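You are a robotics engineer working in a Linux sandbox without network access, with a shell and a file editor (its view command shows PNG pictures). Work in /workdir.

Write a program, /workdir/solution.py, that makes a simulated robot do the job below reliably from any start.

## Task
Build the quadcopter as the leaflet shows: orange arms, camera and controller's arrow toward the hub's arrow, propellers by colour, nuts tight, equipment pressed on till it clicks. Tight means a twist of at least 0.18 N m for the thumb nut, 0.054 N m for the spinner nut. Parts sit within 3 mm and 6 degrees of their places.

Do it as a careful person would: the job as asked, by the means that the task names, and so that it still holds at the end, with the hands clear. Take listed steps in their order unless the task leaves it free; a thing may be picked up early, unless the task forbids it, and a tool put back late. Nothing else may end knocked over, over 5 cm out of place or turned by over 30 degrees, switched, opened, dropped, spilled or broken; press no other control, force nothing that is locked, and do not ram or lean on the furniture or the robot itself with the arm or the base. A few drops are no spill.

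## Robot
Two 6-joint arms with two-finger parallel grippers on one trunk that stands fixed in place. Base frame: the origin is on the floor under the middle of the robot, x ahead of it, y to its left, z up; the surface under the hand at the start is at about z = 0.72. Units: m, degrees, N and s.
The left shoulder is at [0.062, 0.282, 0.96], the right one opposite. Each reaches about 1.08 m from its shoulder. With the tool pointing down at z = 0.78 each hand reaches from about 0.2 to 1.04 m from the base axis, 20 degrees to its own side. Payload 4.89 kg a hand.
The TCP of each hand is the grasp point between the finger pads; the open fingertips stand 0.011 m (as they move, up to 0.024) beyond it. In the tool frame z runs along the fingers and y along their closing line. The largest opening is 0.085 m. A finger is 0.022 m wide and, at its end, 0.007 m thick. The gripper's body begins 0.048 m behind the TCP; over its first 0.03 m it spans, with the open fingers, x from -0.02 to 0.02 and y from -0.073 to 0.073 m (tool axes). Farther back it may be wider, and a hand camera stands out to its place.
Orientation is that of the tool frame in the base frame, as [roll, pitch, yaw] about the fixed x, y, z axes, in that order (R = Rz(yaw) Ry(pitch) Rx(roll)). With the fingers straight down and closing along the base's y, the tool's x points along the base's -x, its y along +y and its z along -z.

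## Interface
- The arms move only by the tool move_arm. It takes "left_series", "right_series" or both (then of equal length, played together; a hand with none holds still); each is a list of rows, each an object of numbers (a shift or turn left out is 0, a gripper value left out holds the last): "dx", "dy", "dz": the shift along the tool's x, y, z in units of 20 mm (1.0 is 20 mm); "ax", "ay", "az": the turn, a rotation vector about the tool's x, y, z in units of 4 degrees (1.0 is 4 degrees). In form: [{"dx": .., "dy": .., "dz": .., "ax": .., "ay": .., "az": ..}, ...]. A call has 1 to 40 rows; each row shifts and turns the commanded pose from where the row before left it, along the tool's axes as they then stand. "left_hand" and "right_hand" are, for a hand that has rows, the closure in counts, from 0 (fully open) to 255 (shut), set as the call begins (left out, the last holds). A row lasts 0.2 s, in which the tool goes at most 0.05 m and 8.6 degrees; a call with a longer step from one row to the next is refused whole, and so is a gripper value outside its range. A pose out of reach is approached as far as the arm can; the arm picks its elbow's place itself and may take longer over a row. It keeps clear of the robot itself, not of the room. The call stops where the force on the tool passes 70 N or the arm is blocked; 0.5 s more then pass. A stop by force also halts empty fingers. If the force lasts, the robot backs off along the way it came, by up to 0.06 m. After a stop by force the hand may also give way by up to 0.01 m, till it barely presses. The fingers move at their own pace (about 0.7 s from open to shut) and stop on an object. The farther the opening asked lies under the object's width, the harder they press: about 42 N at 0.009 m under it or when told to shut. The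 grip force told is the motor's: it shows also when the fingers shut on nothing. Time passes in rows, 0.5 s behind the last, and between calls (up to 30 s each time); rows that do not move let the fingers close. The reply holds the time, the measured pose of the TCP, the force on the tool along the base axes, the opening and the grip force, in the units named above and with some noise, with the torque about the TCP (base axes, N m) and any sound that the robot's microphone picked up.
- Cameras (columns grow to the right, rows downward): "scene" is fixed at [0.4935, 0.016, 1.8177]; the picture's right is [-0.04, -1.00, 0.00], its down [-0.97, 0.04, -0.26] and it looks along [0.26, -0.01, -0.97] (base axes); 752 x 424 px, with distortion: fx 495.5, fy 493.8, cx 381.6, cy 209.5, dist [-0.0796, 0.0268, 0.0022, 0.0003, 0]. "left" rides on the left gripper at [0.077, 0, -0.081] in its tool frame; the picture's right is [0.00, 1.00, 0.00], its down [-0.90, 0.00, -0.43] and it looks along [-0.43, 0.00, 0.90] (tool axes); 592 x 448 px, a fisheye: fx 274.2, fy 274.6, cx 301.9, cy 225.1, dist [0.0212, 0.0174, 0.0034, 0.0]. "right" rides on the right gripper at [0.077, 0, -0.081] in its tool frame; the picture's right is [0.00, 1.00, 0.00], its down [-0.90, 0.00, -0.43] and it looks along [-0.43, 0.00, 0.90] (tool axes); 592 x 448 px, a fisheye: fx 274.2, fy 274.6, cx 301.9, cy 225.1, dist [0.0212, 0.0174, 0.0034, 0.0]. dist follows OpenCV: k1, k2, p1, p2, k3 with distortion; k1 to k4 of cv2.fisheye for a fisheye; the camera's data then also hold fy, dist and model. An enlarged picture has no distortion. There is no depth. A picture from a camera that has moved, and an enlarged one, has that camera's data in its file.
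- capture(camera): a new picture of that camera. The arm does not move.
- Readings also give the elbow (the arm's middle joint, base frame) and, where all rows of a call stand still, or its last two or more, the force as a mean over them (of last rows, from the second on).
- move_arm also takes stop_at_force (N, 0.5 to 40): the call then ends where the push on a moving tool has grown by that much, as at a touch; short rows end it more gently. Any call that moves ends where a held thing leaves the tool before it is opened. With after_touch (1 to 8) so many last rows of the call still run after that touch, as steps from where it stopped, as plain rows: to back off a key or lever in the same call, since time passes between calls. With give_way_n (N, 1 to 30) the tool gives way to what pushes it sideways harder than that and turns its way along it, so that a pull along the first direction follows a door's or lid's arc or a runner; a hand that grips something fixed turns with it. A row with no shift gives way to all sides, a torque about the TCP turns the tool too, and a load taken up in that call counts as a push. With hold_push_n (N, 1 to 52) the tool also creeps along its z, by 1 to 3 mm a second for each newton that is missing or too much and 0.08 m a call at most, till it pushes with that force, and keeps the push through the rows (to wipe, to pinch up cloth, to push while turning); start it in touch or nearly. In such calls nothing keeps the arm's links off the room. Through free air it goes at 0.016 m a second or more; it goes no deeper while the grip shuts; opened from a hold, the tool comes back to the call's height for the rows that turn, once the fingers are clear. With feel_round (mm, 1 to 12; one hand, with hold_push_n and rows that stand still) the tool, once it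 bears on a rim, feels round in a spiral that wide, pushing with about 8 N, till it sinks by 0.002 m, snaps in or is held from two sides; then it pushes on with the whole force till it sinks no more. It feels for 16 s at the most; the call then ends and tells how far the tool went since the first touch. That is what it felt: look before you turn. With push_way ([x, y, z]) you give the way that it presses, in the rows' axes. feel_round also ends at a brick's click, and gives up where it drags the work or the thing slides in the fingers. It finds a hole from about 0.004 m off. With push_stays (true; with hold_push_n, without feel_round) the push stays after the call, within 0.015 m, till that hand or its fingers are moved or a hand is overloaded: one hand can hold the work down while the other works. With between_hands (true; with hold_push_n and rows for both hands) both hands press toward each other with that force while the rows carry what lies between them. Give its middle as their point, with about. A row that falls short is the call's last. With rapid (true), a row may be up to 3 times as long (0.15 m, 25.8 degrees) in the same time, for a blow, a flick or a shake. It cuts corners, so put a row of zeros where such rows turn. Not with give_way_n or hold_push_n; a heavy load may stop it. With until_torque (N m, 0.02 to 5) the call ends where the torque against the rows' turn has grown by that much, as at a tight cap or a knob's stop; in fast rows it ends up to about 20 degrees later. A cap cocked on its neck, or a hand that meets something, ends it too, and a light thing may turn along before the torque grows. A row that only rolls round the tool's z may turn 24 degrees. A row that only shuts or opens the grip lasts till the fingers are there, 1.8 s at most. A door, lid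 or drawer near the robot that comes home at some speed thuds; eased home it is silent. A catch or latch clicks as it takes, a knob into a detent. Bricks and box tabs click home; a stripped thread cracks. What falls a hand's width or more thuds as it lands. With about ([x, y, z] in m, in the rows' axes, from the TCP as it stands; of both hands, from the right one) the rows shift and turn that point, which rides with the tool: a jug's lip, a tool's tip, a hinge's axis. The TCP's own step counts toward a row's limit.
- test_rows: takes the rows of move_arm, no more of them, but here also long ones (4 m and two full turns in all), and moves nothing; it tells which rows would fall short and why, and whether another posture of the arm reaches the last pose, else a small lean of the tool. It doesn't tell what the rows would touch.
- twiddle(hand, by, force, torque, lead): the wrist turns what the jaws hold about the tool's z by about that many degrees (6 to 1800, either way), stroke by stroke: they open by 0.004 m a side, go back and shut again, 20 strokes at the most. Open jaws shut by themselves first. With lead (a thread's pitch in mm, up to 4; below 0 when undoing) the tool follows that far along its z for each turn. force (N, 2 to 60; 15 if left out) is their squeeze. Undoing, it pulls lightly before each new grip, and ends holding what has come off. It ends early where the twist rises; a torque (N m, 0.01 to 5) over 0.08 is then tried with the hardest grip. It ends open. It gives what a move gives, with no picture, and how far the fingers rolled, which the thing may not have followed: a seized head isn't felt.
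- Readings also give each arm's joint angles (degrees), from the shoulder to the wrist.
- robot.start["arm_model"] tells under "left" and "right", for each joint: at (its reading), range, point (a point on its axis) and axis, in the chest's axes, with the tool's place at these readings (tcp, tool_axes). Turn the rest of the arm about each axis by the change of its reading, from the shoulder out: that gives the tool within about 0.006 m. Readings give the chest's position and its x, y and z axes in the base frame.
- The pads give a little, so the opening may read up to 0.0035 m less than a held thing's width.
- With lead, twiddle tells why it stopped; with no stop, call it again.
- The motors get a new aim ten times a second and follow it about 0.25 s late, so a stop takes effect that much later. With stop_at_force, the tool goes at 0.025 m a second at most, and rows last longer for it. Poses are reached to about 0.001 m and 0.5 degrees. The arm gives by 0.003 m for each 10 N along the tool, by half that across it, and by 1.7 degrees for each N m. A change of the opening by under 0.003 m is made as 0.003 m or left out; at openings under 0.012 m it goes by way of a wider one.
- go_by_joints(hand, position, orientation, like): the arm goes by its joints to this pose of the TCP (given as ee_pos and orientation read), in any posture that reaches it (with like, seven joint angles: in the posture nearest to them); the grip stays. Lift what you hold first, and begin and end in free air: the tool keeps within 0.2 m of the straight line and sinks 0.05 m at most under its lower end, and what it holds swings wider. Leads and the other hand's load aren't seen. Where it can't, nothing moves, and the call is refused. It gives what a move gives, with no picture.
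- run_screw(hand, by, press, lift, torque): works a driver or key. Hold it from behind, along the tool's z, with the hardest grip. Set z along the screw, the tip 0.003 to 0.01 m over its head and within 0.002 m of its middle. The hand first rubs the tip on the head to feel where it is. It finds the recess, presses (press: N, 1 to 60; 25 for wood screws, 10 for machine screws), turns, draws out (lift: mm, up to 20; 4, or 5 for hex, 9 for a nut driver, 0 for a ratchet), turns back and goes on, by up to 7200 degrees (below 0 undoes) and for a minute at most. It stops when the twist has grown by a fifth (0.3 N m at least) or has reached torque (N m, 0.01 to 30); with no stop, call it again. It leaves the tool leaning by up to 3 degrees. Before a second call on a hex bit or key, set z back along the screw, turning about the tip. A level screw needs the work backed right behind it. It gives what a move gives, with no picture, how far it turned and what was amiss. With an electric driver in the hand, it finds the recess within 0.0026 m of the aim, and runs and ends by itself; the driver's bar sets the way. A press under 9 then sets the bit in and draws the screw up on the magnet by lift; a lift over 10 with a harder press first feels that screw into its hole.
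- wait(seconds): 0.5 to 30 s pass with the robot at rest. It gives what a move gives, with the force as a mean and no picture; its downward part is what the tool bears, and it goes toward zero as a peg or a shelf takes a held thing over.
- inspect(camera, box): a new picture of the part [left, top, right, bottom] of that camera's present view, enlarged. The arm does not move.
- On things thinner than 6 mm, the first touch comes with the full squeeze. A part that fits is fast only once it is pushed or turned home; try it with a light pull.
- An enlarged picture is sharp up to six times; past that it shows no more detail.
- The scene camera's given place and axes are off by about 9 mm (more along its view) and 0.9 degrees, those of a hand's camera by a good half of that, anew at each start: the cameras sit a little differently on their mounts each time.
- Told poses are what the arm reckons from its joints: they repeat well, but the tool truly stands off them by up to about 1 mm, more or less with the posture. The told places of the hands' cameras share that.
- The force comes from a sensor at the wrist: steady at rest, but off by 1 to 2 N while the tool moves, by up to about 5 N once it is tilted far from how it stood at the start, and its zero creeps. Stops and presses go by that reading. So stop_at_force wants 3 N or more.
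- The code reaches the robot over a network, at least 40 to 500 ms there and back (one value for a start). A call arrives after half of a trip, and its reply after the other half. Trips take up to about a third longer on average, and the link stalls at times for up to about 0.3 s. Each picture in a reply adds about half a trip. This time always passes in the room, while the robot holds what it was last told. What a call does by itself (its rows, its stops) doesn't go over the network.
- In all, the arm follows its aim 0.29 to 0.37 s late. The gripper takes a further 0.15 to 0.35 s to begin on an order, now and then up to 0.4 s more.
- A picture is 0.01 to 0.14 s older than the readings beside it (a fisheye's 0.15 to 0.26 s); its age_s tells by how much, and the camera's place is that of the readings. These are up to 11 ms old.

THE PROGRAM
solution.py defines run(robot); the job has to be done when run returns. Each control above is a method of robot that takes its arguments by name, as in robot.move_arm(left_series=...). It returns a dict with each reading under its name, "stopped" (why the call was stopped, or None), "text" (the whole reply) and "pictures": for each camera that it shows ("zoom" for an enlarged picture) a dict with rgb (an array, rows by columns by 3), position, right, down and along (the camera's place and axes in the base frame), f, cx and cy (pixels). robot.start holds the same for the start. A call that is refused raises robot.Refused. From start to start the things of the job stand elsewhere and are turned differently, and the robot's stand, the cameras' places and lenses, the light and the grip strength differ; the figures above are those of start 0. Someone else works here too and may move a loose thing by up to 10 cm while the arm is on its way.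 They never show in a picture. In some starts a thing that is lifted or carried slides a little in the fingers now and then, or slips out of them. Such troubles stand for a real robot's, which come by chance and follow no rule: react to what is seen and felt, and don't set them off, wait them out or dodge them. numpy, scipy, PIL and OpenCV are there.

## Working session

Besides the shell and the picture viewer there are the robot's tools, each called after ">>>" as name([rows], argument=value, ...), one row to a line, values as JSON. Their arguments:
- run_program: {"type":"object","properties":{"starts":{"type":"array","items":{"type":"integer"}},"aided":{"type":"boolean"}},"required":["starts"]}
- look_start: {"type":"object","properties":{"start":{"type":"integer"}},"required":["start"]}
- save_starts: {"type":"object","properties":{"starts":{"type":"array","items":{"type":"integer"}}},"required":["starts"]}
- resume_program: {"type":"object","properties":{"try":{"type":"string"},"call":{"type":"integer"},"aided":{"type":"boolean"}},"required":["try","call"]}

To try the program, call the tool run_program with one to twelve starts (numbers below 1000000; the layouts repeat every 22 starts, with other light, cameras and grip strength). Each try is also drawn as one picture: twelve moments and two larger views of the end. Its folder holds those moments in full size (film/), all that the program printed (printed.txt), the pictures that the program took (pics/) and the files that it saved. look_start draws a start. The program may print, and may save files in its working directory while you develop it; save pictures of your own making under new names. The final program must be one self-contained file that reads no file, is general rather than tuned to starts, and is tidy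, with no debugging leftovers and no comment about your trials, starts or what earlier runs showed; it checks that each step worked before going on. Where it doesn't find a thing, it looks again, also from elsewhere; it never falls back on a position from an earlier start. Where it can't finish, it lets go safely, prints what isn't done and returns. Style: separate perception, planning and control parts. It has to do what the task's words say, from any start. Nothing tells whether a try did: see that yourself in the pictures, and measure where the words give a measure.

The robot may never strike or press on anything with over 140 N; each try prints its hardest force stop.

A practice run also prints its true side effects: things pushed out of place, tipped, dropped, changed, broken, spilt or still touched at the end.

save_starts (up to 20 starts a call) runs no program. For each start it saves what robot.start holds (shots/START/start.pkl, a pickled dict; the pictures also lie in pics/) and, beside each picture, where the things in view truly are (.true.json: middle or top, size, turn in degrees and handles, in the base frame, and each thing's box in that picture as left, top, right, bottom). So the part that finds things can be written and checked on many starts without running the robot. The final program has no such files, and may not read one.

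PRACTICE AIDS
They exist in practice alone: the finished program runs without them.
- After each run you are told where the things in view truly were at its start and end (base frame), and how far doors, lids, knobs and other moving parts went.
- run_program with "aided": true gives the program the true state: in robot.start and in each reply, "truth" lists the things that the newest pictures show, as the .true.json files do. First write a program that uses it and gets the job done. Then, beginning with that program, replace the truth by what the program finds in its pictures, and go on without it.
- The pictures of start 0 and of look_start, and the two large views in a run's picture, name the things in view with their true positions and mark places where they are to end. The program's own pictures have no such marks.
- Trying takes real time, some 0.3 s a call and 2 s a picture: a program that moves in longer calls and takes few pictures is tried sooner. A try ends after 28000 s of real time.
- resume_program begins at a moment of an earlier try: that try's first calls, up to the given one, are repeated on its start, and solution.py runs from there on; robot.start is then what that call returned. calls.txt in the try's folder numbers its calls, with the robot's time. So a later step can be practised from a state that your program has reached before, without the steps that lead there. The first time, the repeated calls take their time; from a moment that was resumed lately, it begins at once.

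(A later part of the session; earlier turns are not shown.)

```bash
cd /workdir && cat src/c_view.py
```

```text
# ======================================================================================
# Perception: pictures, edges and pose fitting
# ======================================================================================

def to_lab(rgb):
    """Lightness and colour, weighted so that shadows count for less than a change of colour."""
    return cv2.cvtColor(np.asarray(rgb, np.float32) / 255, cv2.COLOR_RGB2Lab) * np.float32([1, 1.6, 1.6])


LAB = to_lab([list(COLOURS.values())])[0]


def sample(image, pixels):
    flat = np.float32(pixels).reshape(-1, 2)
    padded = np.zeros((-(-len(flat) // 1024) * 1024, 2), np.float32)
    padded[:len(flat)] = flat
    found = cv2.remap(image, padded.reshape(-1, 1024, 2), None, cv2.INTER_LINEAR, borderMode=cv2.BORDER_REPLICATE)
    return found.reshape((-1,) + image.shape[2:])[:len(flat)].reshape(pixels.shape[:-1] + image.shape[2:])


class View:
    """A picture with its lens and its camera's pose (axes: right, down, along)."""

    def __init__(self, picture, tool, mount, blockers=()):
        self.rgb = np.asarray(picture['rgb'])
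        self.tool, self.camera, self.blockers = tool, tool @ mount, list(blockers)
        self.f = np.array([picture['f'], picture.get('fy', picture['f'])])
        self.centre = np.array([picture['cx'], picture['cy']])
        self.fisheye = np.asarray(picture['dist']) if picture.get('model') == 'fisheye' else None
        self.size, self.gradients = np.array(self.rgb.shape[1::-1]), {}

    def lab(self):
        return cv2.GaussianBlur(to_lab(self.rgb), (0, 0), 0.7)

    def slopes(self, blur):
        """The picture's gradients after blurring by some pixels, scaled so that a step keeps its strength."""
        blur = max(round(blur), 1.6)
        if blur not in self.gradients:
            soft = cv2.GaussianBlur(self.lab, (0, 0), blur)
            self.gradients[blur] = [cv2.Sobel(soft, -1, 1 - k, k) * (blur / 12.8) for k in (0, 1)]
        return self.gradients[blur]

    @property
    def origin(self):
        return self.camera[:3, 3]

    @property
    def grid(self):
        return np.mgrid[:self.size[0], :self.size[1]].T

    def bend(self, angle):
        return angle * np.polyval(np.r_[self.fisheye[::-1], 1.0], angle ** 2)

    def project(self, points):
        P = carry(inverse(self.camera), points)
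        if self.fisheye is None:
            return P[..., :2] / np.maximum(P[..., 2:], 1e-4) * self.f + self.centre
        r = np.maximum(np.linalg.norm(P[..., :2], axis=-1, keepdims=True), 1e-9)
        return P[..., :2] / r * self.bend(np.arctan2(r, P[..., 2:])) * self.f + self.centre

    def rays(self, pixels):
        m = (np.asarray(pixels, float) - self.centre) / self.f
        if self.fisheye is None:
            local = unit(np.concatenate([m, np.ones_like(m[..., :1])], -1))
        else:
            angles = np.linspace(0, 1.6, 400)
            a = np.interp(np.linalg.norm(m, axis=-1, keepdims=True), self.bend(angles), angles)
            local = np.concatenate([unit(m) * np.sin(a), np.cos(a)], -1)
        return local @ self.camera[:3, :3].T

    def on_level(self, pixels, z):
        rays = self.rays(pixels)
        return self.origin + rays * (z - self.origin[2]) / np.minimum(rays[..., 2:], -1e-3)

    def inside(self, pixels, margin=3):
        ok = ((pixels >= margin) & (pixels <= self.size - 1 - margin)).all(-1)
        if self.fisheye is not None:
            ok &= np.linalg.norm((pixels - self.centre) / self.f, axis=-1) < 1.08
        return ok

    def pixel_size(self, point):
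        """The length that one pixel covers at a point."""
        way = np.asarray(point) - self.origin
        across = unit(np.cross(way, self.camera[:3, 0])) * MM
        return MM / length(self.project(point + across) - self.project(point))


class Outline:
    """Points on the edges of a placed shape that a view shows, and the picture's edges near them."""

    def __init__(self, view, shape, T, others=(), spacing=4.0):
        self.view = view
        eye = carry(inverse(T), view.origin)
        a, b = shape.points[shape.ends[:, 0]], shape.points[shape.ends[:, 1]]
        facing = (shape.sides * (eye - a)[:, None]).sum(2) > 0
        edges = np.nonzero((facing[:, 0] != facing[:, 1]) | (facing[:, 0] & shape.sharp))[0]
        spans = np.linalg.norm(view.project(carry(T, a[edges])) - view.project(carry(T, b[edges])), axis=1)
        run = np.r_[0, np.cumsum(np.minimum(spans, 900))]
        marks = np.arange(spacing / 2, run[-1], spacing)
        k = np.searchsorted(run, marks) - 1
        edge, share = edges[k], ((marks - run[k]) / (run[k + 1] - run[k]))[:, None]
        local = a[edge] * (1 - share) + b[edge] * share
        shown = view.inside(view.project(carry(T, local)), 5)
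        edge, local = edge[shown], local[shown]

        points = carry(T, local)
        sight = points - view.origin
        depth = np.linalg.norm(sight, axis=1)
        along = unit(b[edge] - a[edge]) @ T[:3, :3].T
        pixel = view.pixel_size(carry(T, shape.middle))
        aside = unit(np.cross(along, sight)) * pixel * 1.2
        bodies = [(shape, T)] + list(others) + view.blockers
        far, colour, normal, owner = (np.stack(np.split(m, 2)) for m in cast(
            bodies, view.origin, unit(np.vstack([sight - aside, sight + aside]))))
        far = np.minimum(far, 9.0)
        near = 7 * pixel + np.where(shape.sharp[edge], 0.3, 2.5) * MM
        own = ((owner == 0) & (abs(far - depth) < near)).any(0)
        free = far.min(0) > depth - near
        painted = colour[0] != colour[1]
        folded = ((normal[0] * normal[1]).sum(1) < 0.8) | (abs(far[0] - far[1]) > 12 * pixel + MM)
        keep = own & free & (painted | folded)

        self.local, self.pixels = local[keep], view.project(points[keep])
        tangent = unit(view.project(points[keep] + along[keep] * 1e-4) - self.pixels)
        self.normal = tangent[:, ::-1] * [1, -1]
        self.normal *= np.sign(((view.project(points[keep] + aside[keep]) - self.pixels) * self.normal).sum(1))[:, None]
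        self.weight, colours = np.where(painted[keep], 1.0, 0.4), colour[:, keep]
        change = LAB[colours[1]] - LAB[colours[0]]
        self.change = unit(change)
        self.sure = np.clip(np.linalg.norm(change, axis=1) / 40, 0, 1) * (colours != COLOUR['steel']).all(0)
        self.found = self.strength = None

    def __len__(self):
        return len(self.local)

    def response(self, reach, step=1.0):
        """How much the picture looks like each edge, at offsets across it."""
        offsets = np.arange(-reach - 2 * step, reach + 2.5 * step, step)
        line = self.pixels[:, None] + self.normal[:, None] * offsets[None, :, None]
        tangent = (self.normal[:, ::-1] * [1, -1])[:, None]
        profile = sum(sample(self.view.lab, line + k * tangent) for k in (-1.2, 0, 1.2)) / 3
        slope = (profile[:, 2:] - profile[:, :-2]) / (2 * step)
        size = np.linalg.norm(slope, axis=2)
        agree = (slope * self.change[:, None]).sum(2) / (size + 1e-6)
        return offsets[1:-1], size * (1 - 0.45 * self.sure[:, None] * (1 - agree)) * self.view.inside(line[:, 1:-1], 1)

    def search(self, reach):
        """Keeps the three best edges of the picture across each point."""
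        offsets, r = self.response(max(reach, 2), 0.5 if reach <= 4 else 1.0)
        left, mid, right = r[:, :-2], r[:, 1:-1], r[:, 2:]
        peaks = np.where((mid > left) & (mid >= right) & (mid > 1.2), mid, 0)
        best = np.argsort(-peaks, axis=1)[:, :3]
        l, m, r = (np.take_along_axis(v, best, 1) for v in (left, mid, right))
        fine = np.clip(0.5 * (l - r) / np.minimum(l - 2 * m + r, -1e-6), -0.5, 0.5)
        self.found = offsets[1:-1][best] + fine * (offsets[1] - offsets[0])
        peak = np.take_along_axis(peaks, best, 1)
        self.strength = peak / (peak + 4) * np.sqrt(peak / (peak[:, :1] + 1e-6))

    def across(self, T, camera=None):
        """How far each point lies across its edge from where it was sampled."""
        points = carry(T if camera is None else self.view.camera @ inverse(camera) @ T, self.local)
        return ((self.view.project(points) - self.pixels) * self.normal).sum(1)

    def match(self, at, spread):
        """The miss of each point to its likeliest picture edge, and a weight for it."""
        miss = at[:, None] - self.found
        weight = self.strength / (1 + (miss / spread) ** 2) ** 2
        best = weight.argmax(1)[:, None]
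        return np.take_along_axis(miss, best, 1)[:, 0], np.take_along_axis(weight, best, 1)[:, 0] * self.weight


def settle(outlines, place, slack, spread, start, rounds=5):
    """Robust least squares for the unknowns x; place(x, k) gives outline k's pose and camera.

    slack is each unknown's spread about zero.  Gives x and its covariance.
    """
    x, n = np.array(start, float), len(slack)
    slopes = [np.stack([(o.across(*place(x + 1e-5 * e, k)) - o.across(*place(x, k))) / 1e-5 for e in np.eye(n)], 1)
              for k, o in enumerate(outlines)]
    for r in range(rounds):
        H, g = np.diag(1 / np.square(slack)), x / np.square(slack)
        for k, (o, J) in enumerate(zip(outlines, slopes)):
            miss, weight = o.match(o.across(*place(x, k)), spread * (1.6 - 0.9 * r / (rounds - 1)))
            weight = weight / (4 * max(spread, 1.0) ** 2)
            H, g = H + J.T @ (J * weight[:, None]), g + J.T @ (weight * miss)
        x = x - np.linalg.solve(H, g)
    return x, np.linalg.inv(H)


def hunt(views, shape, T, poses, others=(), blur=0.0, odds=1.0):
    """The pose, of many near T, at which the shape's outline lies best on the pictures' edges, and its score.

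    odds: how likely each pose is on other grounds.
    """
    total, count = np.zeros(len(poses)), 8.0
    for view in views:
        pixel = view.pixel_size(carry(T, shape.middle))
        outline = Outline(view, shape, T, others, max(7.0, blur / pixel))
        if len(outline):
            pixels = view.project(outline.local @ poses[:, :3, :3].transpose(0, 2, 1) + poses[:, None, :3, 3])
            slope = sum(sample(g, pixels) * outline.normal[:, k, None] for k, g in enumerate(view.slopes(blur / pixel)))
            size = np.linalg.norm(slope, axis=2)
            size *= 1 - 0.45 * outline.sure * (1 - (slope * outline.change).sum(2) / (size + 1e-6))
            total += (size / (size + 3) * outline.weight * view.inside(pixels, 0)).sum(1)
            count += outline.weight.sum()
    total *= odds / count
    return poses[total.argmax()], total.max()


def refine(views, shape, T, slack, others=(), reaches=(10, 5, 3), frame=np.eye(4)):
    """Fits a pose to the pictures' edges.  slack: its spread along and about the frame's axes (m, degrees)."""
    pivot = pose(frame[:3, :3], carry(T, shape.middle))
    back, x = inverse(pivot) @ T, np.zeros(6)
    for reach in reaches:
        outlines = [Outline(view, shape, pivot @ nudge(x) @ back, others) for view in views]
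        outlines = [outline for outline in outlines if len(outline)]
        for outline in outlines:
            outline.search(reach)
        x, _ = settle(outlines, lambda x, k: (pivot @ nudge(x) @ back, None),
                      np.r_[slack[:3], np.radians(slack[3:])], reach / 2.5, x)
    return pivot @ nudge(x) @ back


def agreement(views, shape, T, others=(), spread=1.2):
    """The share of the shape's outline that lies on the pictures' edges, within some pixels or a fifth of a millimetre."""
    hits, total = 0.0, 0.0
    for view in views:
        outline, near = Outline(view, shape, T, others), max(spread, 0.2 * MM / view.pixel_size(carry(T, shape.middle)))
        if len(outline):
            outline.search(max(round(1.5 * near), 3))
            hits, total = hits + outline.match(np.zeros(len(outline)), near)[1].sum(), total + outline.weight.sum()
    return hits / (total + 3)


def shifted(T, reach, count, frame=np.eye(4), yaws=(0,), centre=None):
    """Poses on a grid round T, across the frame's z, turned about it as well."""
    grid, centre = np.linspace(-reach, reach, count), T[:3, 3] if centre is None else centre
    moves = np.array([shift(frame[:3, :3] @ [x, y, 0]) for x in grid for y in grid])
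    return np.concatenate([moves @ about(centre, turn(frame[:3, 2], yaw)) @ T for yaw in yaws])


def track(views, shape, T, slack, others, reach, yaw=0.0, frame=np.eye(4)):
    """Follows a shape from about T to where the pictures show it.  Gives its pose and their agreement."""
    poses = shifted(T, reach, 13, frame, np.linspace(-yaw, yaw, 5) if yaw else (0,), carry(T, shape.middle))
    T = refine(views, shape, hunt(views, shape, T, poses, others, reach / 12)[0], slack, others, frame=frame)
    return T, agreement(views, shape, T, others, 2.0)


def track_held(view, shape, T, pads, others):
    """Follows a held shape, which sits about as at T or has turned, sagged and tipped between the pads.

    pads: a frame between them, with y across the jaws and z as near to downward as they allow.
    """
    def best_of(moves):
        return hunt([view], shape, T, pads @ np.array(moves) @ inverse(pads) @ T, others, max(0.25 * MM, shape.radius / 200))[0]

    turned = best_of([turn(Z, yaw) for yaw in sorted(range(-12, 13), key=abs)])
    firm, fit = track([view], shape, turned, (1.5 * MM, 0.7 * MM, 0.3 * MM, 0.7, 1.2, 1.5), others, 2.5 * MM, 2, pads)
    roll = turn(Z, rotation_vector(inverse(pads) @ firm @ inverse(T) @ pads)[2])
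    tips = [turn(Y, pitch) @ roll for pitch in np.linspace(-12, 12, max(17, int(shape.radius / (2 * MM))))]
    sagged = best_of([shift(x * MM, 0, z * MM) @ tip for x in (-0.5, 0, 0.5) for z in np.arange(0, 7, 0.4) for tip in tips])
    sagged = refine([view], shape, sagged, (0.3 * MM, 0.7 * MM, 2 * MM, 0.7, 4, 1.5), others, frame=pads)
    sagged_fit = agreement([view], shape, sagged, others, 2.0)
    sag = (inverse(pads) @ sagged @ inverse(T) @ pads)[2, 3]
    return (sagged, sagged_fit) if sagged_fit > fit + (-0.02 if sag > 1.2 * MM else 0.1) else (firm, fit)


def fit_mount(views, shape, T):
    """Finds where a hand's camera truly sits, from pictures of a level shape taken from several sides.

    Gives the camera's pose on the hand, the shape's pose, and how well the two explain the pictures.
    """
    sightings = []
    for view in views:
        tries = [shift(view.camera[:3, 2] * depth * MM) @ T for depth in (-14, 0, 14)]
        tries = [hunt([view], shape, P, shifted(P, 16 * MM, 23, view.camera, (-4, 0, 4)))[0] for P in tries]
        tries = [refine([view], shape, P, (8 * MM,) * 3 + (1, 1, 3)) for P in tries]
        sightings.append(inverse(view.camera) @ max(tries, key=lambda P: agreement([view], shape, P)))
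    slack = np.r_[[10 * MM] * 3, np.radians([1, 1, 1]), 30 * MM, 30 * MM, 0.7 * MM, np.radians([0.15, 0.15, 10])]

    def misses(x):
        gaps = [inverse(T @ nudge(x[6:])) @ view.tool @ CAMERA_MOUNT @ nudge(x[:6]) @ seen
                for view, seen in zip(views, sightings)]
        return np.r_[np.ravel([np.r_[gap[:3, 3] / MM, rotation_vector(gap) * 2] for gap in gaps]), x / slack]

    x = least_squares(misses, np.zeros(12), x_scale=slack, loss='soft_l1').x
    for reach in (6, 3):
        for view in views:
            view.camera = view.tool @ CAMERA_MOUNT @ nudge(x[:6])
        outlines = [Outline(view, shape, T @ nudge(x[6:])) for view in views]
        for outline in outlines:
            outline.search(reach)
        x, _ = settle(outlines, lambda x, k: (T @ nudge(x[6:]), views[k].tool @ CAMERA_MOUNT @ nudge(x[:6])),
                      slack, reach / 2.5, x)
    return CAMERA_MOUNT @ nudge(x[:6]), T @ nudge(x[6:]), agreement(views, shape, T @ nudge(x[6:]), spread=2.0)
```

```bash
cd /workdir && cat src/d_find.py
```

```text
# ======================================================================================
# Perception: a map of the table and the things on it
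# ======================================================================================

CELL = 2 * MM
CORNER, CELLS = np.array([0.2, -0.8]), (550, 800)
LEVELS = np.array([0, 6, 12, 20, 28, 46]) * MM
TINTS = dict(table=('table',), dark=('dark', 'black'), pale=('white', 'grey'), steel=('steel', 'chrome'),
             orange=('orange', 'wood'), yellow=('yellow', 'brass'), red=('red',), blue=('blue',),
             purple=('purple',), green=('green',))
TINT = {name: i for i, name in enumerate(TINTS)}
TINT_OF = np.array([next(i for i, names in enumerate(TINTS.values()) if colour in names) for colour in COLOURS])
MISTAKEN_FOR = (('steel', 'pale', 1.0), ('steel', 'dark', 0.7), ('pale', 'steel', 1.0), ('orange', 'yellow', 0.7),
                ('yellow', 'orange', 0.3), ('red', 'orange', 0.3))


def cell_of(points):
    index = np.rint((np.asarray(points)[..., :2] - CORNER) / CELL).astype(int)
    return np.clip(index[..., 0], 0, CELLS[0] - 1), np.clip(index[..., 1], 0, CELLS[1] - 1)


def cell_points(mask, z=0.0):
    flat = np.argwhere(mask) * CELL + CORNER
    return np.c_[flat, np.full(len(flat), z)]


def disc(radius):
    cells = int(round(radius / CELL))
    return np.uint8(np.hypot(*np.mgrid[-cells:cells + 1, -cells:cells + 1]) <= cells + 0.3)


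def distance_to(mask):
    return cv2.distanceTransform(np.uint8(~mask), cv2.DIST_L2, cv2.DIST_MASK_PRECISE) * CELL


def grown(mask, radius):
    return distance_to(mask) <= radius + 0.3 * CELL


def opened(mask, radius):
    """What is left of a mask without its parts that are narrower than a disc."""
    return grown(~grown(~mask, radius), radius)


def largest_patch(mask):
    labels, count = ndimage.label(mask)
    return labels == 1 + np.argmax(np.bincount(labels.ravel())[1:]) if count else mask


def best_run(values):
    """The slice of a row of numbers that has the greatest sum."""
    totals = np.r_[0, np.cumsum(values)]
    end = (totals - np.minimum.accumulate(totals)).argmax()
    return slice(totals[:end + 1].argmin(), end)


def best_rectangle(votes):
    """The mask of the rectangle, about square to the map, that holds the greatest sum of votes."""
    size, found = CELLS[::-1], []
    for yaw in np.arange(-12, 12.1, 0.5):
        turning = cv2.getRotationMatrix2D((size[0] / 2, size[1] / 2), yaw, 1)
        turned, columns = cv2.warpAffine(np.float32(votes), turning, size), slice(None)
        for _ in range(3):
            rows = best_run(turned[:, columns].sum(1))
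            columns = best_run(turned[rows].sum(0))
        found.append((turned[rows, columns].sum(), turning, (rows, columns)))
    _, turning, window = max(found, key=lambda rectangle: rectangle[0])
    mask = np.zeros(CELLS, np.uint8)
    mask[window] = 1
    return cv2.warpAffine(mask, turning, size, flags=cv2.WARP_INVERSE_MAP) > 0


def footprint(shape, T):
    covered = np.zeros(CELLS, bool)
    covered[cell_of(shape.from_above(T, CELL)[0])] = True
    return covered


@functools.cache
def tint_table():
    """For each colour of a 64-step cube, how well it suits each tint (0 to 255): lit or shaded, sharp or blurred."""
    weights = np.float32([0.6, 1, 1])
    cube = to_lab(np.mgrid[:64, :64, :64].reshape(3, 1, -1).T * 4 + 2)[:, 0] * weights
    gaps = np.full((len(cube), len(TINTS)), np.inf, np.float32)
    for (name, rgb), tint in zip(COLOURS.items(), TINT_OF):
        if name == 'table':
            looks = [np.multiply(rgb, light) + fade * max(1 - light, 0) * X
                     for light in np.arange(0.46, 1.26, 0.07) for fade in (0, 18)]
        else:
            shares = (0.8, 1.0) if tint == TINT['dark'] else (0.6, 0.8, 1.0)
            looks = [light * (share * np.add(rgb, sheen * np.subtract(255, rgb)) + np.multiply(1 - share, COLOURS['table']))
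                     for light in (0.8, 0.9, 1.0, 1.15) for share in shares for sheen in (0.0, 0.2)]
        looks = to_lab([np.minimum(looks, 255)])[0] * weights
        gaps[:, tint] = np.minimum(gaps[:, tint], ((looks ** 2).sum(1) - 2 * cube @ looks.T).min(1))
    likely, mix = np.exp(-(gaps - gaps.min(1, keepdims=True)) / 30), np.eye(len(TINTS), dtype=np.float32)
    for tint, other, share in MISTAKEN_FOR:
        mix[TINT[other], TINT[tint]] = share
    return np.uint8(254 * likely / likely.sum(1, keepdims=True) @ mix).reshape(64, 64, 64, -1)


def tints_of(view):
    """Each pixel's tints, after setting the white balance by the table's colour."""
    rgb = np.float32(view.rgb)
    hue, saturation, value = cv2.split(cv2.cvtColor(rgb / 255, cv2.COLOR_RGB2HSV))
    table = (abs(hue - 182) < 28) & (abs(saturation - 0.28) < 0.16) & (value > 0.35)
    if table.sum() > 500:
        rgb = rgb * np.float32(COLOURS['table']) / np.median(rgb[table], axis=0)
    index = np.uint8(np.minimum(rgb, 255)) // 4
    return tint_table()[index[..., 0], index[..., 1], index[..., 2]]


def blot(mask, view, bodies, margin):
    """Clears the pixels of a mask that show the bodies, with a margin."""
    for shape, T in bodies:
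        for solid in shape.solids:
            ends = carry(T, solid.points)[solid.ends]
            pixels = view.project(np.linspace(ends[:, 0], ends[:, 1], 6).reshape(-1, 3))
            outline = cv2.convexHull(np.int32(np.clip(np.rint(pixels), -2000, 2000)))
            cv2.fillConvexPoly(mask, outline, 0)
            cv2.polylines(mask, [outline], True, 0, 2 * margin)


class Chart:
    """The pictures' tints, thrown on level planes over the table and averaged, near views counting most.

    bare marks where any picture shows the table itself.  Bodies that are found are covered: their
    pixels count no more, so that what is left in the end is what nothing explains.
    """

    def __init__(self, views):
        self.views, self.covered = views, []
        self.tints = [tints_of(view) for view in views]
        self.masks = [view.inside(view.grid).astype(np.uint8, order='C') for view in views]
        for view, mask in zip(views, self.masks):
            blot(mask, view, view.blockers, 7)
        self.layers, self.bare = np.zeros((len(LEVELS), len(TINTS)) + CELLS, np.uint8), np.zeros(CELLS, bool)
        self.paint((0, 0), CELLS, levels=[0])
        top = self.layers[0, TINT['table']] > 150
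        self.table = ~grown(~best_rectangle(1.0 * (top & self.bare) - 0.6 * ~top), 4 * MM)
        self.open, cells = self.table.copy(), np.argwhere(self.table)
        for view, tints in zip(views, self.tints):
            tints[~self.table[cell_of(view.on_level(view.grid, TABLE))], TINT['dark']:TINT['steel'] + 1] //= 4
        self.paint(cells.min(0) - 20, cells.max(0) + 20)

    def paint(self, low, high, levels=range(len(LEVELS))):
        low, high = (np.clip(np.int32(corner) // 5 * 5, 0, CELLS) for corner in (low, high))
        window, size = np.s_[low[0]:high[0], low[1]:high[1]], tuple(map(int, high - low))[::-1]
        coarse = np.moveaxis(np.mgrid[low[0] + 2:high[0]:5, low[1] + 2:high[1]:5], 0, -1) * CELL + CORNER
        for k in levels:
            points = np.dstack([coarse, np.full(coarse.shape[:2], TABLE + LEVELS[k])])
            total, weights = np.zeros(size[::-1] + (len(TINTS),), np.float32), np.full(size[::-1], 1e-3, np.float32)
            total[..., TINT['table']] = 180 * weights
            for view, tints, mask in zip(self.views, self.tints, self.masks):
                near = np.float32((0.3 / np.linalg.norm(points - view.origin, axis=2)) ** 8)
                pixels = cv2.resize(np.float32(view.project(points)), size)
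                weight = cv2.resize(near, size) * cv2.remap(mask, pixels, None, cv2.INTER_NEAREST)
                thrown = cv2.remap(tints, pixels, None, cv2.INTER_LINEAR)
                total += thrown * weight[..., None]
                weights += weight
                if k == 0:
                    self.bare[window] |= (weight > 1e-3) & (thrown[..., TINT['table']] > 230)
            self.layers[(k, slice(None)) + window] = np.moveaxis(total / weights[..., None], -1, 0)

    def cover(self, shape, T):
        for view, mask in zip(self.views, self.masks):
            blot(mask, view, [(shape, T)], 2)
        middle, reach = (carry(T, shape.middle)[:2] - CORNER) / CELL, (shape.radius + 0.07) / CELL
        self.paint(middle - reach, middle + reach)
        self.open &= ~grown(footprint(shape, T), 4 * MM)
        self.covered.append((shape, T))

    def leftovers(self):
        """The height of what stands on the table uncovered: wooden rests, and anything unknown."""
        tints = self.layers[2]
        wood = opened((tints[TINT['orange']] > 120) & self.table, 2 * MM)
        other = opened((tints[TINT['table']] < 70) & ~grown(wood, 8 * MM) & ~grown(~self.table, 20 * MM), 6 * MM)
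        broad = grown(opened(wood, 13 * MM), 40 * MM)
        return np.maximum(wood * np.where(broad, 19 * MM, 12 * MM), other * 30 * MM)


def mean_under(layers, layer, points, middles, yaws):
    """The mean of some layers under a pattern of points, for each middle (rows) and yaw (columns)."""
    rows, columns = cell_of(middles)
    means = []
    for yaw in yaws:
        steps = np.rint(points @ turn(Z, yaw)[:2, :2].T / CELL).astype(int)
        offsets = (layer * CELLS[0] + steps[:, 0]) * CELLS[1] + steps[:, 1]
        means.append(layers.take((rows * CELLS[1] + columns)[:, None] + offsets, mode='clip').mean(1))
    return np.stack(means, 1)


def find_leaflet(chart):
    """The pose of the middle of the leaflet's front foot line, x pointing to its back; None if there is none."""
    foot = cell_points(largest_patch(opened(chart.table & ~opened(chart.bare, 6 * MM), 50 * MM)))
    if not len(foot):
        return None
    half = LEAFLET.points[:, 1].max()
    front, side = np.linspace(-half, half, 40), np.linspace(0.01, 0.1, 8)

    def border(out):
        return np.r_[[(-out, y) for y in front], [(x, s * (half + out)) for x in side for s in (-1, 1)]]

    middles = np.mgrid[-0.03:0.1:CELL, -0.06:0.06:CELL, :1].reshape(3, -1).T + [foot[:, 0].min(), foot[:, 1].mean(), TABLE]
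    yaws, bare = np.arange(-25, 25.5, 1.0), cv2.GaussianBlur(np.float32(chart.bare), (0, 0), 2)
    scores = mean_under(bare, 0, border(4 * MM), middles, yaws) - mean_under(bare, 0, border(-4 * MM), middles, yaws)
    i, j = np.unravel_index(scores.argmax(), scores.shape)
    return shift(middles[i]) @ turn(Z, yaws[j])


class Stencil:
    """How a shape that rests in a certain way looks from above: patches of one tint, and a rim of table."""

    def __init__(self, shape, rest):
        points, colours = shape.from_above(rest, min(1.2 * MM, shape.radius / 30))
        tree, tints, draw = cKDTree(points[:, :2]), TINT_OF[colours], np.random.default_rng(0).choice
        self.rest, self.main, self.radius = rest, 1 + np.bincount(tints)[1:].argmax(), np.linalg.norm(points[:, :2], axis=1).max()
        pure = (tints[tree.query(points[:, :2], 13)[1]] == tints[:, None]).mean(1) > 0.9
        layer = abs(points[:, 2:] - LEVELS).argmin(1) * len(TINTS)
        patches = [np.nonzero(pure & (tints == tint))[0] for tint in np.unique(tints)]
        patches = [(len(patch) ** 0.5, draw(patch, min(len(patch) // 3, 90))) for patch in patches if len(patch) > 40]
        self.patches = [(weight / sum(w for w, _ in patches), layer[some] + tints[some], points[some, :2])
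                        for weight, some in patches]
        grid = np.mgrid[-40:41, -40:41].reshape(2, -1).T * (self.radius + 12 * MM) / 40
        self.rim = draw(grid[abs(tree.query(grid)[0] - 7 * MM) < 2 * MM], 50)
        self.rim_layer = np.sort(layer)[len(layer) // 4] + TINT['table']

    def match(self, layers, middles, yaws):
        score = 0.2 + mean_under(layers, self.rim_layer, self.rim, middles, yaws) / 320
        for weight, layer, points in self.patches:
            score *= (0.04 + mean_under(layers, layer, points, middles, yaws) / 265) ** weight
        return score


@functools.cache
def stencils(kind):
    return [Stencil(kind.shape, rest) for rest in (*kind.propped, *kind.rests)]


def tilt_of(T):
    return angle_between(T[:3, 2], Z)


def is_usual(kind, T):
    """Whether a part lies as it is likely to: upright, or, if it is round and tall, on its side."""
    return tilt_of(T) < 15 or (not kind.fold and np.ptp(kind.shape.points[:, 2]) > 15 * MM and tilt_of(T) < 120)


def slack_of(kind, across=3 * MM, yaw=4.0):
    """How far a fit may stray: parts that lean on a batten or holder are free in height and tilt as well."""
    return (across, across, 3 * MM, 4, 4, yaw) if kind.propped else (across, across, 0.4 * MM, 0.4, 0.4, yaw)


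def yaws_for(kind, rest, step):
    """The turns about the vertical at which a resting part looks different."""
    if 15 < tilt_of(rest) < 165:
        return np.arange(0, 360, step)
    return np.arange(0, 360 / kind.fold, step) if kind.fold else np.zeros(1)


def guesses(chart, kind, shunned):
    """Scored poses: for each way to rest the best, and the best that faces another way."""
    allowed = np.ones(CELLS, bool)
    allowed[cell_of(np.reshape(shunned, (-1, 3)))] = False
    allowed = chart.open & ~grown(~allowed, 12 * MM)
    for stencil in stencils(kind):
        likely = grown(chart.layers[1:, stencil.main].max(0) > 90, 4 * MM) & allowed
        stride = 1 if stencil.radius < 20 * MM else 2
        likely[np.arange(CELLS[0]) % stride > 0] = likely[:, np.arange(CELLS[1]) % stride > 0] = False
        middles = cell_points(likely, TABLE)
        yaws = yaws_for(kind, stencil.rest, min(np.degrees(2 * stride * CELL / stencil.radius), 15))
        if len(middles):
            scores = stencil.match(chart.layers, middles, yaws) * (1 if is_usual(kind, stencil.rest) else 0.75)
            for _ in yaws[:2]:
                i, j = np.unravel_index(scores.argmax(), scores.shape)
                yield scores[i, j], shift(middles[i]) @ turn(Z, yaws[j]) @ stencil.rest
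                scores[:, abs(wrap(yaws - yaws[j])) < 30] = 0


def nearest_views(views, point, count=3):
    """The views that show a point largest."""
    def shows(view):
        way = unit(point - view.origin)[None]
        return view.inside(view.project(point), 12) and cast(view.blockers, view.origin, way)[3][0] < 0

    return sorted(filter(shows, views), key=lambda view: view.pixel_size(point))[:count]


def find(chart, kind, shunned=(), least=0.25):
    """The pose of the best match for a kind that the chart still shows, away from shunned places; or None."""
    ranked, fits = sorted(guesses(chart, kind, shunned), key=lambda guess: -guess[0]), []
    for score, T in ranked[:5]:
        if score > max(least, 0.7 * ranked[0][0]):
            views = nearest_views(chart.views, carry(T, kind.shape.middle))
            T = hunt(views, kind.shape, T, shifted(T, 8 * MM, 11), chart.covered)[0]
            T = refine(views, kind.shape, T, slack_of(kind, 2 * MM, 5.0), chart.covered, (4, 3, 2))
            fits.append((score * (0.2 + agreement(views, kind.shape, T, chart.covered)), T))
    return max(fits, key=lambda fit: fit[0])[1] if fits else None


def tint_match(view, tints, shape, poses, others, count=36):
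    """How well the picture has the shape's colours where it would be, for some close poses.  Glare may hide any colour."""
    T = poses[len(poses) // 2]
    pixels = view.project(carry(T, shape.points))
    low, high = np.maximum(pixels.min(0), 0), np.minimum(pixels.max(0), view.size - 1)
    grid = low + np.maximum(high - low, 0) * np.indices((count, count)).reshape(2, -1).T / (count - 1)
    rays = view.rays(grid[view.inside(grid)])
    far, colour, _, owner = cast([(shape, T), *others, *view.blockers], view.origin, rays)
    points = carry(inverse(T), view.origin + rays[owner == 0] * far[owner == 0, None])
    pixels = view.project(points @ poses[:, :3, :3].transpose(0, 2, 1) + poses[:, None, :3, 3])
    columns, rows = np.moveaxis(np.int32(np.clip(pixels + 0.5, 0, view.size - 1)), -1, 0)
    glare = view.rgb[rows, columns].min(-1) > 205
    return np.maximum(tints[rows, columns, TINT_OF[colour[owner == 0]]] / 255, 0.55 * glare).sum(1) / (len(points) + count)


def likeness(views, tints, shape, T, others):
    """For each view, how well it shows a placed shape's edges and colours; less if it would lie inside the others."""
    clash = sum(other.holds(carry(inverse(P) @ T, shape.wire[::4]), MM).mean() for other, P in others
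                if length(carry(P, other.middle) - carry(T, shape.middle)) < other.radius + shape.radius)
    return np.array([(0.15 + agreement([view], shape, T, others, 2.0)) * tint_match(view, t, shape, T[None], others)[0]
                     for view, t in zip(views, tints)]) * max(1 - 3 * clash, 0.1)


def identify(views, kind, T, others):
    """The pose of a part near T from close pictures, of all its ways to rest and to face, and its likeness."""
    shape, spot, tries, fits = kind.shape, shift(*carry(T, kind.shape.middle)[:2], TABLE), [], []
    tints = [tints_of(view) for view in views]
    for rest in (*kind.propped, *kind.rests):
        if shape.radius < 40 * MM:
            yaws = yaws_for(kind, rest, 15)
        elif angle_between(T[2, :3], rest[2, :3]) < 30:
            yaws = bearing((T @ inverse(rest))[:3, 0]) + np.add.outer([0, 180], np.arange(-12, 13, 4)).ravel()
        else:
            continue
        for yaw in yaws:
            P = spot @ turn(Z, yaw) @ rest
            poses = shifted(P, 14 * MM, 15)
            odds = np.prod([0.1 + tint_match(view, t, shape, poses, others, 16) for view, t in zip(views, tints)], 0)
            tries.append((*hunt(views, shape, P, poses, others, 1.3 * MM, odds), rest))
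    for rank, (P, _, rest) in enumerate(sorted(tries, key=lambda found: -found[1])):
        if rank > 5 and sum(fit[-1] is rest for fit in fits) > 1:
            continue
        centre = carry(P, shape.middle)
        P = hunt(views, shape, P, shifted(P, 1.5 * MM, 5, yaws=np.linspace(-1, 1, 7) * 0.16 / shape.radius, centre=centre),
                 others, blur=0.5 * MM)[0]
        P = refine(views, shape, P, slack_of(kind, 2 * MM, 6.0), others, (20, 16, 12, 6, 3)[0 if kind.propped else 2:])
        likes = likeness(views, tints, shape, P, others)
        fits.append((likes.mean() * (1 if is_usual(kind, P) else 0.85), likes, P, rest))
    _, likes, P, rest = max(fits, key=lambda fit: fit[0])
    if not kind.propped:
        P = about(carry(P, shape.middle), swing(P[:3, :3] @ rest[2, :3], Z)) @ P
    sunk = TABLE - carry(P, shape.points)[:, 2].min()
    return shift(0, 0, max(sunk, 0) if kind.propped else sunk) @ P, likes
```

```bash
cd /workdir && cat src/b_parts.py; cat dev/sub.py; awk 'length>120{print FILENAME":"FNR": "length}' src/*.py | wc -l
```

```text
def hub_shape():
    corners = [(i * a, j * b) for a, b in ((55.43, 22.96), (22.96, 55.43)) for i in (-1, 1) for j in (-1, 1)]
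    solids = [prism(corners, 15, 19, 'dark'), prism(mirrored([(33.9, 11.2), (52.2, 0)]), 18.9, 19.2, 'orange'),
              lathe([(2.92, 19), (2.92, 35.4), (1.85, 38)], 'brass', 0, 36), lathe([(30, 0), (30, 15)], 'black'),
              lathe([(2.9, 19), (2.9, 30.2)], 'black'), lathe([(2.9, 30.2), (2.9, 45.5), (2, 47)], 'steel')]
    for r, i, j in itertools.product((28, 46), (-0.7071, 0.7071), (-0.7071, 0.7071)):
        solids += [lathe([(2.46, 19), (2.46, 26.1), (1.31, 28.2)], 'black', i * r, j * r),
                   lathe([(1.31, 28), (1.31, 28.23)], 'steel', i * r, j * r)]
    return Shape(solids)


def arm_shape(colour):
    rings = [(7, 0, 4.2, 'black'), (14, 19, 29, colour), (12.9, 29, 31.8, 'steel'), (12.9, 31.8, 41.9, 'black'),
             (12.9, 41.9, 47.4, 'steel'), (8, 47.4, 50.1, 'steel')]
    return Shape([prism(mirrored([(-10, 7), (-8, 9), (97, 9)]), 19, 29, colour), hole(2.82, 29), hole(2.82, 29, 18),
                  lathe([(6.6, 4.2), (8.7, 19)], colour, 97), hole(11.1, 47.4, 97),
                  lathe([(2.5, 50.1), (2.5, 69.5), (1.47, 71)], 'steel', 97)]
                 + [lathe([(r, low), (r, high)], c, 97) for r, low, high, c in rings]
                 + [block(39, 85, y - 1, y + 1, 29, 29.8, c) for y, c in ((2, 'yellow'), (0, 'black'), (-2, 'red'))])


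def deck_shape():
    solids = [prism(mirrored([(98, 18), (92, 24), (-88, 24), (-112, 12)]), 0, 4.1, 'grey'),
              prism(mirrored([(48, 24), (22, 48), (-22, 48), (-48, 24)]), 0, 4.1, 'grey'),
              hole(3.25, 4.1), hole(3.25, 4.1, 0, 36), lathe([(2.9, 4.1), (2.9, 14), (1.8, 16)], 'dark', -98)]
    for x, a, b, wall in ((44, 14.6, 14.6, 4), (81, 9.6, 11.6, 3), (-52.5, 28.6, 15.6, 3)):
        for s in (-1, 1):
            solids += [block(x - a - wall, x + a + wall, s * b, s * (b + wall), 4.1, 7.1, 'dark'),
                       block(x + s * a, x + s * (a + wall), -b, b, 4.1, 7.1, 'dark')]
    return Shape(solids)


def thumb_nut_shape():
    return Shape([lathe([(13, 0), (13, 12), (12.2, 12.8)], 'brass'), hole(3.28, 12.8)])


def case(a, b, height, colour):
    """A box with bevelled top and bottom, by its half length, half width and height."""
    return stack([(a - 0.8, b - 0.8, 0), (a, b, 0.8), (a, b, height - 1), (a - 1, b - 1, height)], colour)


def camera_shape():
    lens = lathe([(6.9, 9), (6.9, 19), (6.2, 19.75)], 'black').moved(shift(0, 0, 13 * MM) @ turn(Y, 90))
    return Shape([case(9.05, 11.05, 21.8, 'red'), lens])


def battery_shape():
    return Shape([case(28.05, 15.05, 21.8, 'yellow'), stack([(7.3, 15.25, 14), (7.3, 15.25, 22)], 'dark')])


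def controller_shape():
    return Shape([case(14, 14, 14.6, 'purple'), prism(mirrored([(1.95, 6.1), (11.2, 0)]), 14.5, 14.95, 'white')])


def canopy_shape():
    return Shape([stack([(42.6, 21.9, 0), (42.6, 21.9, 19.7), (33.4, 13, 28)], 'blue'),
                  stack([(27, 3.5, 27.9), (27, 3.5, 28.2)], 'white')])


def mast_shape():
    return Shape([lathe([(10.3, 0), (10.3, 13.75)], 'black'), lathe([(3.9, 13.75), (3.9, 39.8)], 'black'),
                  lathe([(15.5, 39.8), (15.5, 48.7), (13, 51.9)], 'white')])


def propeller_shape(colour, twist):
    solids = [lathe([(7.4, 0), (7.4, 10.9)], colour), hole(2.75, 10.9)]
    widths = ((7, 4.4), (17, 7.85), (30, 9.26), (47, 7.87), (58, 5.2), (63.5, 1.6))
    for s in (-1, 1):
        solids.append(Solid([(s * r * MM, s * j * w * MM, (z + j * w * twist) * MM)
                             for r, w in widths for j in (-1, 1) for z in (5.3, 6.3)], colour))
    return Shape(solids)


def spinner_shape():
    return Shape([lathe([(8.4, 0), (9, 0.8), (9, 11.5)], 'chrome'), lathe([(8.5, 11.5), (8.5, 11.9)], 'black'),
                  lathe([(9, 11.9), (7, 17.7), (3, 21.8)], 'chrome'), lathe([(2.7, -0.03), (2.7, 0.2)], 'black')])


LEAFLET = Shape([stack([(98, 212, 0), (3, 212, 285)], 'white', 98)])
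PAD_WIDTH, WIDEST = 22 * MM, 85 * MM
CAMERA_MOUNT = pose(np.array([[0, 1, 0], [-0.9028, 0, -0.4301], [-0.4301, 0, 0.9028]]).T, (0.077, 0, -0.0813))


def tip_reach(opening):
    """How far the fingertips stand beyond the TCP."""
    return MM * np.interp(opening / MM, [0, 11, 21, 32, 40, 52, 68, 85], [23.9, 24.3, 24.1, 23.4, 22.5, 20.4, 16.7, 10.9])


@functools.lru_cache(None)
def finger_shape(millimetres):
    """Both fingers and the palm at an opening, in the tool frame."""
    y, tip = millimetres / 2, tip_reach(millimetres * MM) / MM
    links = ((14, y + 1, tip - 38), (14, y + 14, tip - 36), (14, y + 31, tip - 46), (19, y + 1, tip - 50),
             (19, 13, -85), (19, max(y + 33, 56), -95))
    solids = [block(-18, 18, -30, 30, -112, -50, 'black')]
    for s in (-1, 1):
        solids += [block(-11, 11, s * y, s * (y + 7.5), tip - 37.5, tip, 'steel'),
                   block(-7.5, 7.5, s * (y + 7), s * (y + 13), tip - 40, tip - 6, 'black'),
                   Solid([(i * a * MM, s * b * MM, z * MM) for i in (-1, 1) for a, b, z in links], 'black')]
    return Shape(solids)


def wrist_solids():
    return [lathe([(38, -180), (38, -108)], 'black', facets=8), block(-57, -30, -20, 20, -133, -94, 'black'),
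            block(36, 106, -16, 16, -126, -84, 'black'), lathe([(45, -242), (45, -180)], 'black', facets=8)]
def sub(p,a,b):
    p='/workdir/'+p; s=open(p).read(); assert s.count(a)==1,(p,s.count(a),a); open(p,'w').write(s.replace(a,b))
def cut(p,a,z,b):
    """replace from a up to (not including) z"""
    p='/workdir/'+p; s=open(p).read(); assert s.count(a)==1,(p,s.count(a),a); i=s.index(a); j=s.index(z,i+len(a)) if z else len(s); open(p,'w').write(s[:i]+b+s[j:])
35
```

```bash
cd /workdir && cp -r src /tmp/src_bak_1430 && awk 'length>120{print FILENAME":"FNR": "$0}' src/*.py
```

```text
src/a_geometry.py:201:         return np.any([(points @ solid.planes[:, :3].T + solid.planes[:, 3]).max(1) < -depth for solid in self.solids], 0)
src/b_parts.py:88:     return MM * np.interp(opening / MM, [0, 11, 21, 32, 40, 52, 68, 85], [23.9, 24.3, 24.1, 23.4, 22.5, 20.4, 16.7, 10.9])
src/c_view.py:228:     """The share of the shape's outline that lies on the pictures' edges, within some pixels or a fifth of a millimetre."""
src/c_view.py:258:         return hunt([view], shape, T, pads @ np.array(moves) @ inverse(pads) @ T, others, max(0.25 * MM, shape.radius / 200))[0]
src/c_view.py:264:     sagged = best_of([shift(x * MM, 0, z * MM) @ tip for x in (-0.5, 0, 0.5) for z in np.arange(0, 7, 0.4) for tip in tips])
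src/d_find.py:93:             looks = [light * (share * np.add(rgb, sheen * np.subtract(255, rgb)) + np.multiply(1 - share, COLOURS['table']))
src/d_find.py:205:     middles = np.mgrid[-0.03:0.1:CELL, -0.06:0.06:CELL, :1].reshape(3, -1).T + [foot[:, 0].min(), foot[:, 1].mean(), TABLE]
src/d_find.py:218:         self.rest, self.main, self.radius = rest, 1 + np.bincount(tints)[1:].argmax(), np.linalg.norm(points[:, :2], axis=1).max()
src/d_find.py:303:     """How well the picture has the shape's colours where it would be, for some close poses.  Glare may hide any colour."""
src/d_find.py:314:     return np.maximum(tints[rows, columns, TINT_OF[colour[owner == 0]]] / 255, 0.55 * glare).sum(1) / (len(points) + count)
src/d_find.py:345:         P = hunt(views, shape, P, shifted(P, 1.5 * MM, 5, yaws=np.linspace(-1, 1, 7) * 0.16 / shape.radius, centre=centre),
src/da_stray.py:27:         tints, expected = np.float32(tints_of(view)[::2, ::2]) / 255, np.eye(len(TINTS), dtype=np.uint8)[TINT_OF[colour]]
src/da_stray.py:30:         self.gains = (tints - np.maximum((tints * expected).max(2), 0.3 * glare)[..., None]) * view.inside(grid)[..., None]
src/dd_bench.py:37:     return Shape([solid.moved(inverse(things[0].pose) @ thing.pose) for thing in things for solid in thing.kind.shape.solids])
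src/dd_bench.py:127:                 P, fit = track(nearest_views(chart.views, P[:3, 3]), shape, P, slack, chart.covered, reach, reach / 0.002)
src/dd_bench.py:154:         found, fit = track(views, joined(anchors), T, (2 * MM, 2 * MM, 0.4 * MM, 0.1, 0.1, 2), others, reach, reach / 0.002)
src/f_plan.py:140:         apart = np.linalg.norm(sights - sights[k], axis=1) / 0.6 + turning * np.linalg.norm(tools[:, :3, 0] - tools[k, :3, 0], axis=1)
src/f_plan.py:186:             covered = 2 * pinch.half * ((along <= depths[:, None]) & (abs(across - offsets[:, None]) <= 11 * MM)).mean(1)
src/f_plan.py:190:             cost += 0.6 * np.arange(len(depths)) + abs(pitch) / 8 if seating else abs(depths - 0.6 * pinch.half) / (12 * MM)
src/f_plan.py:268:                 costs = (goal_costs + raised / MM + lean_cost(puts))[good] + strain(*terrain.postures(linkage, puts[good]))
src/f_plan.py:273:                         options.append((cost + costs[j] + tight, Transfer(side, grip, width, opening, skew, aside, goal)))
src/f_plan.py:310:     costs = (4 * np.hypot(middles[:, 0] - 0.6, middles[:, 1]))[:, None] + 100 * (least(distance_to(fixed), outline) < 25 * MM)
src/f_plan.py:322:         spares = np.array([[linkage.solve(site @ options)[1].max() for linkage in linkages.values()] for options in tools])
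src/f_plan.py:358:         for (spot, cost), yaw, twin in itertools.product(spots if upright else spots[:4], ROUND[::1 if upright else 2], twins):
src/f_plan.py:378:                 and plan_path(linkage, terrain, shift(0, 0, LIFT) @ tool, above_goal, transfer.width, load) is not None):
src/f_plan.py:408:     grips = [turn(Z, end) @ shift(76 * MM, 0, -MM) @ turn(Y, lean) @ turn(Z, roll) @ OVER @ shift(0, 0, -tip_reach(DECK_WIDTH))
src/f_plan.py:424:                 cost = strain(joints, spare).max() + strain(turned, free).max() + abs(roll) / 200 - min(gap, 35 * MM) / (5 * MM)
src/g_hand.py:82:             if not 1 < k < len(path) - 4 or bend > 10 or length(gap[:3, 3]) > 45 * MM or length(rotation_vector(gap)) > 8:
src/g_hand.py:102:             clicked = any(line.startswith('heard') and ('snap' in line or 'click' in line) for line in self.text.splitlines())
src/h_build.py:110:         return first_workable(thing, options, self.linkages, terrain, {side: hand.home for side, hand in self.hands.items()})
src/h_build.py:161:         if not (transfer.width - 4.5 * MM < hand.opening < widest and self.sight_grip(hand, hold, abs(transfer.skew) * MM)):
src/h_build.py:176:         view, along = hand.look_at(carry(T, shape.middle), shape.radius + 8 * MM + reach / 2), np.cross(hand.pose[:3, 1], Z)
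src/h_build.py:177:         T = hunt([view], shape, T, np.array([shift(d * along) @ T for d in np.arange(-reach, reach + MM, MM)]), others, MM)[0]
src/h_build.py:268:         costs = costs + strain(joints, spare) + abs(joints - hand.joints).max(1) / 60 + lean_cost(tools) + 100 * (spare < 3)
src/h_build.py:375:         view = hand.look_at([carry(hand.pose @ hold.pose, focus), carry(carrier.pose @ seat, focus)], step.kind.focus + gap / 3)
```

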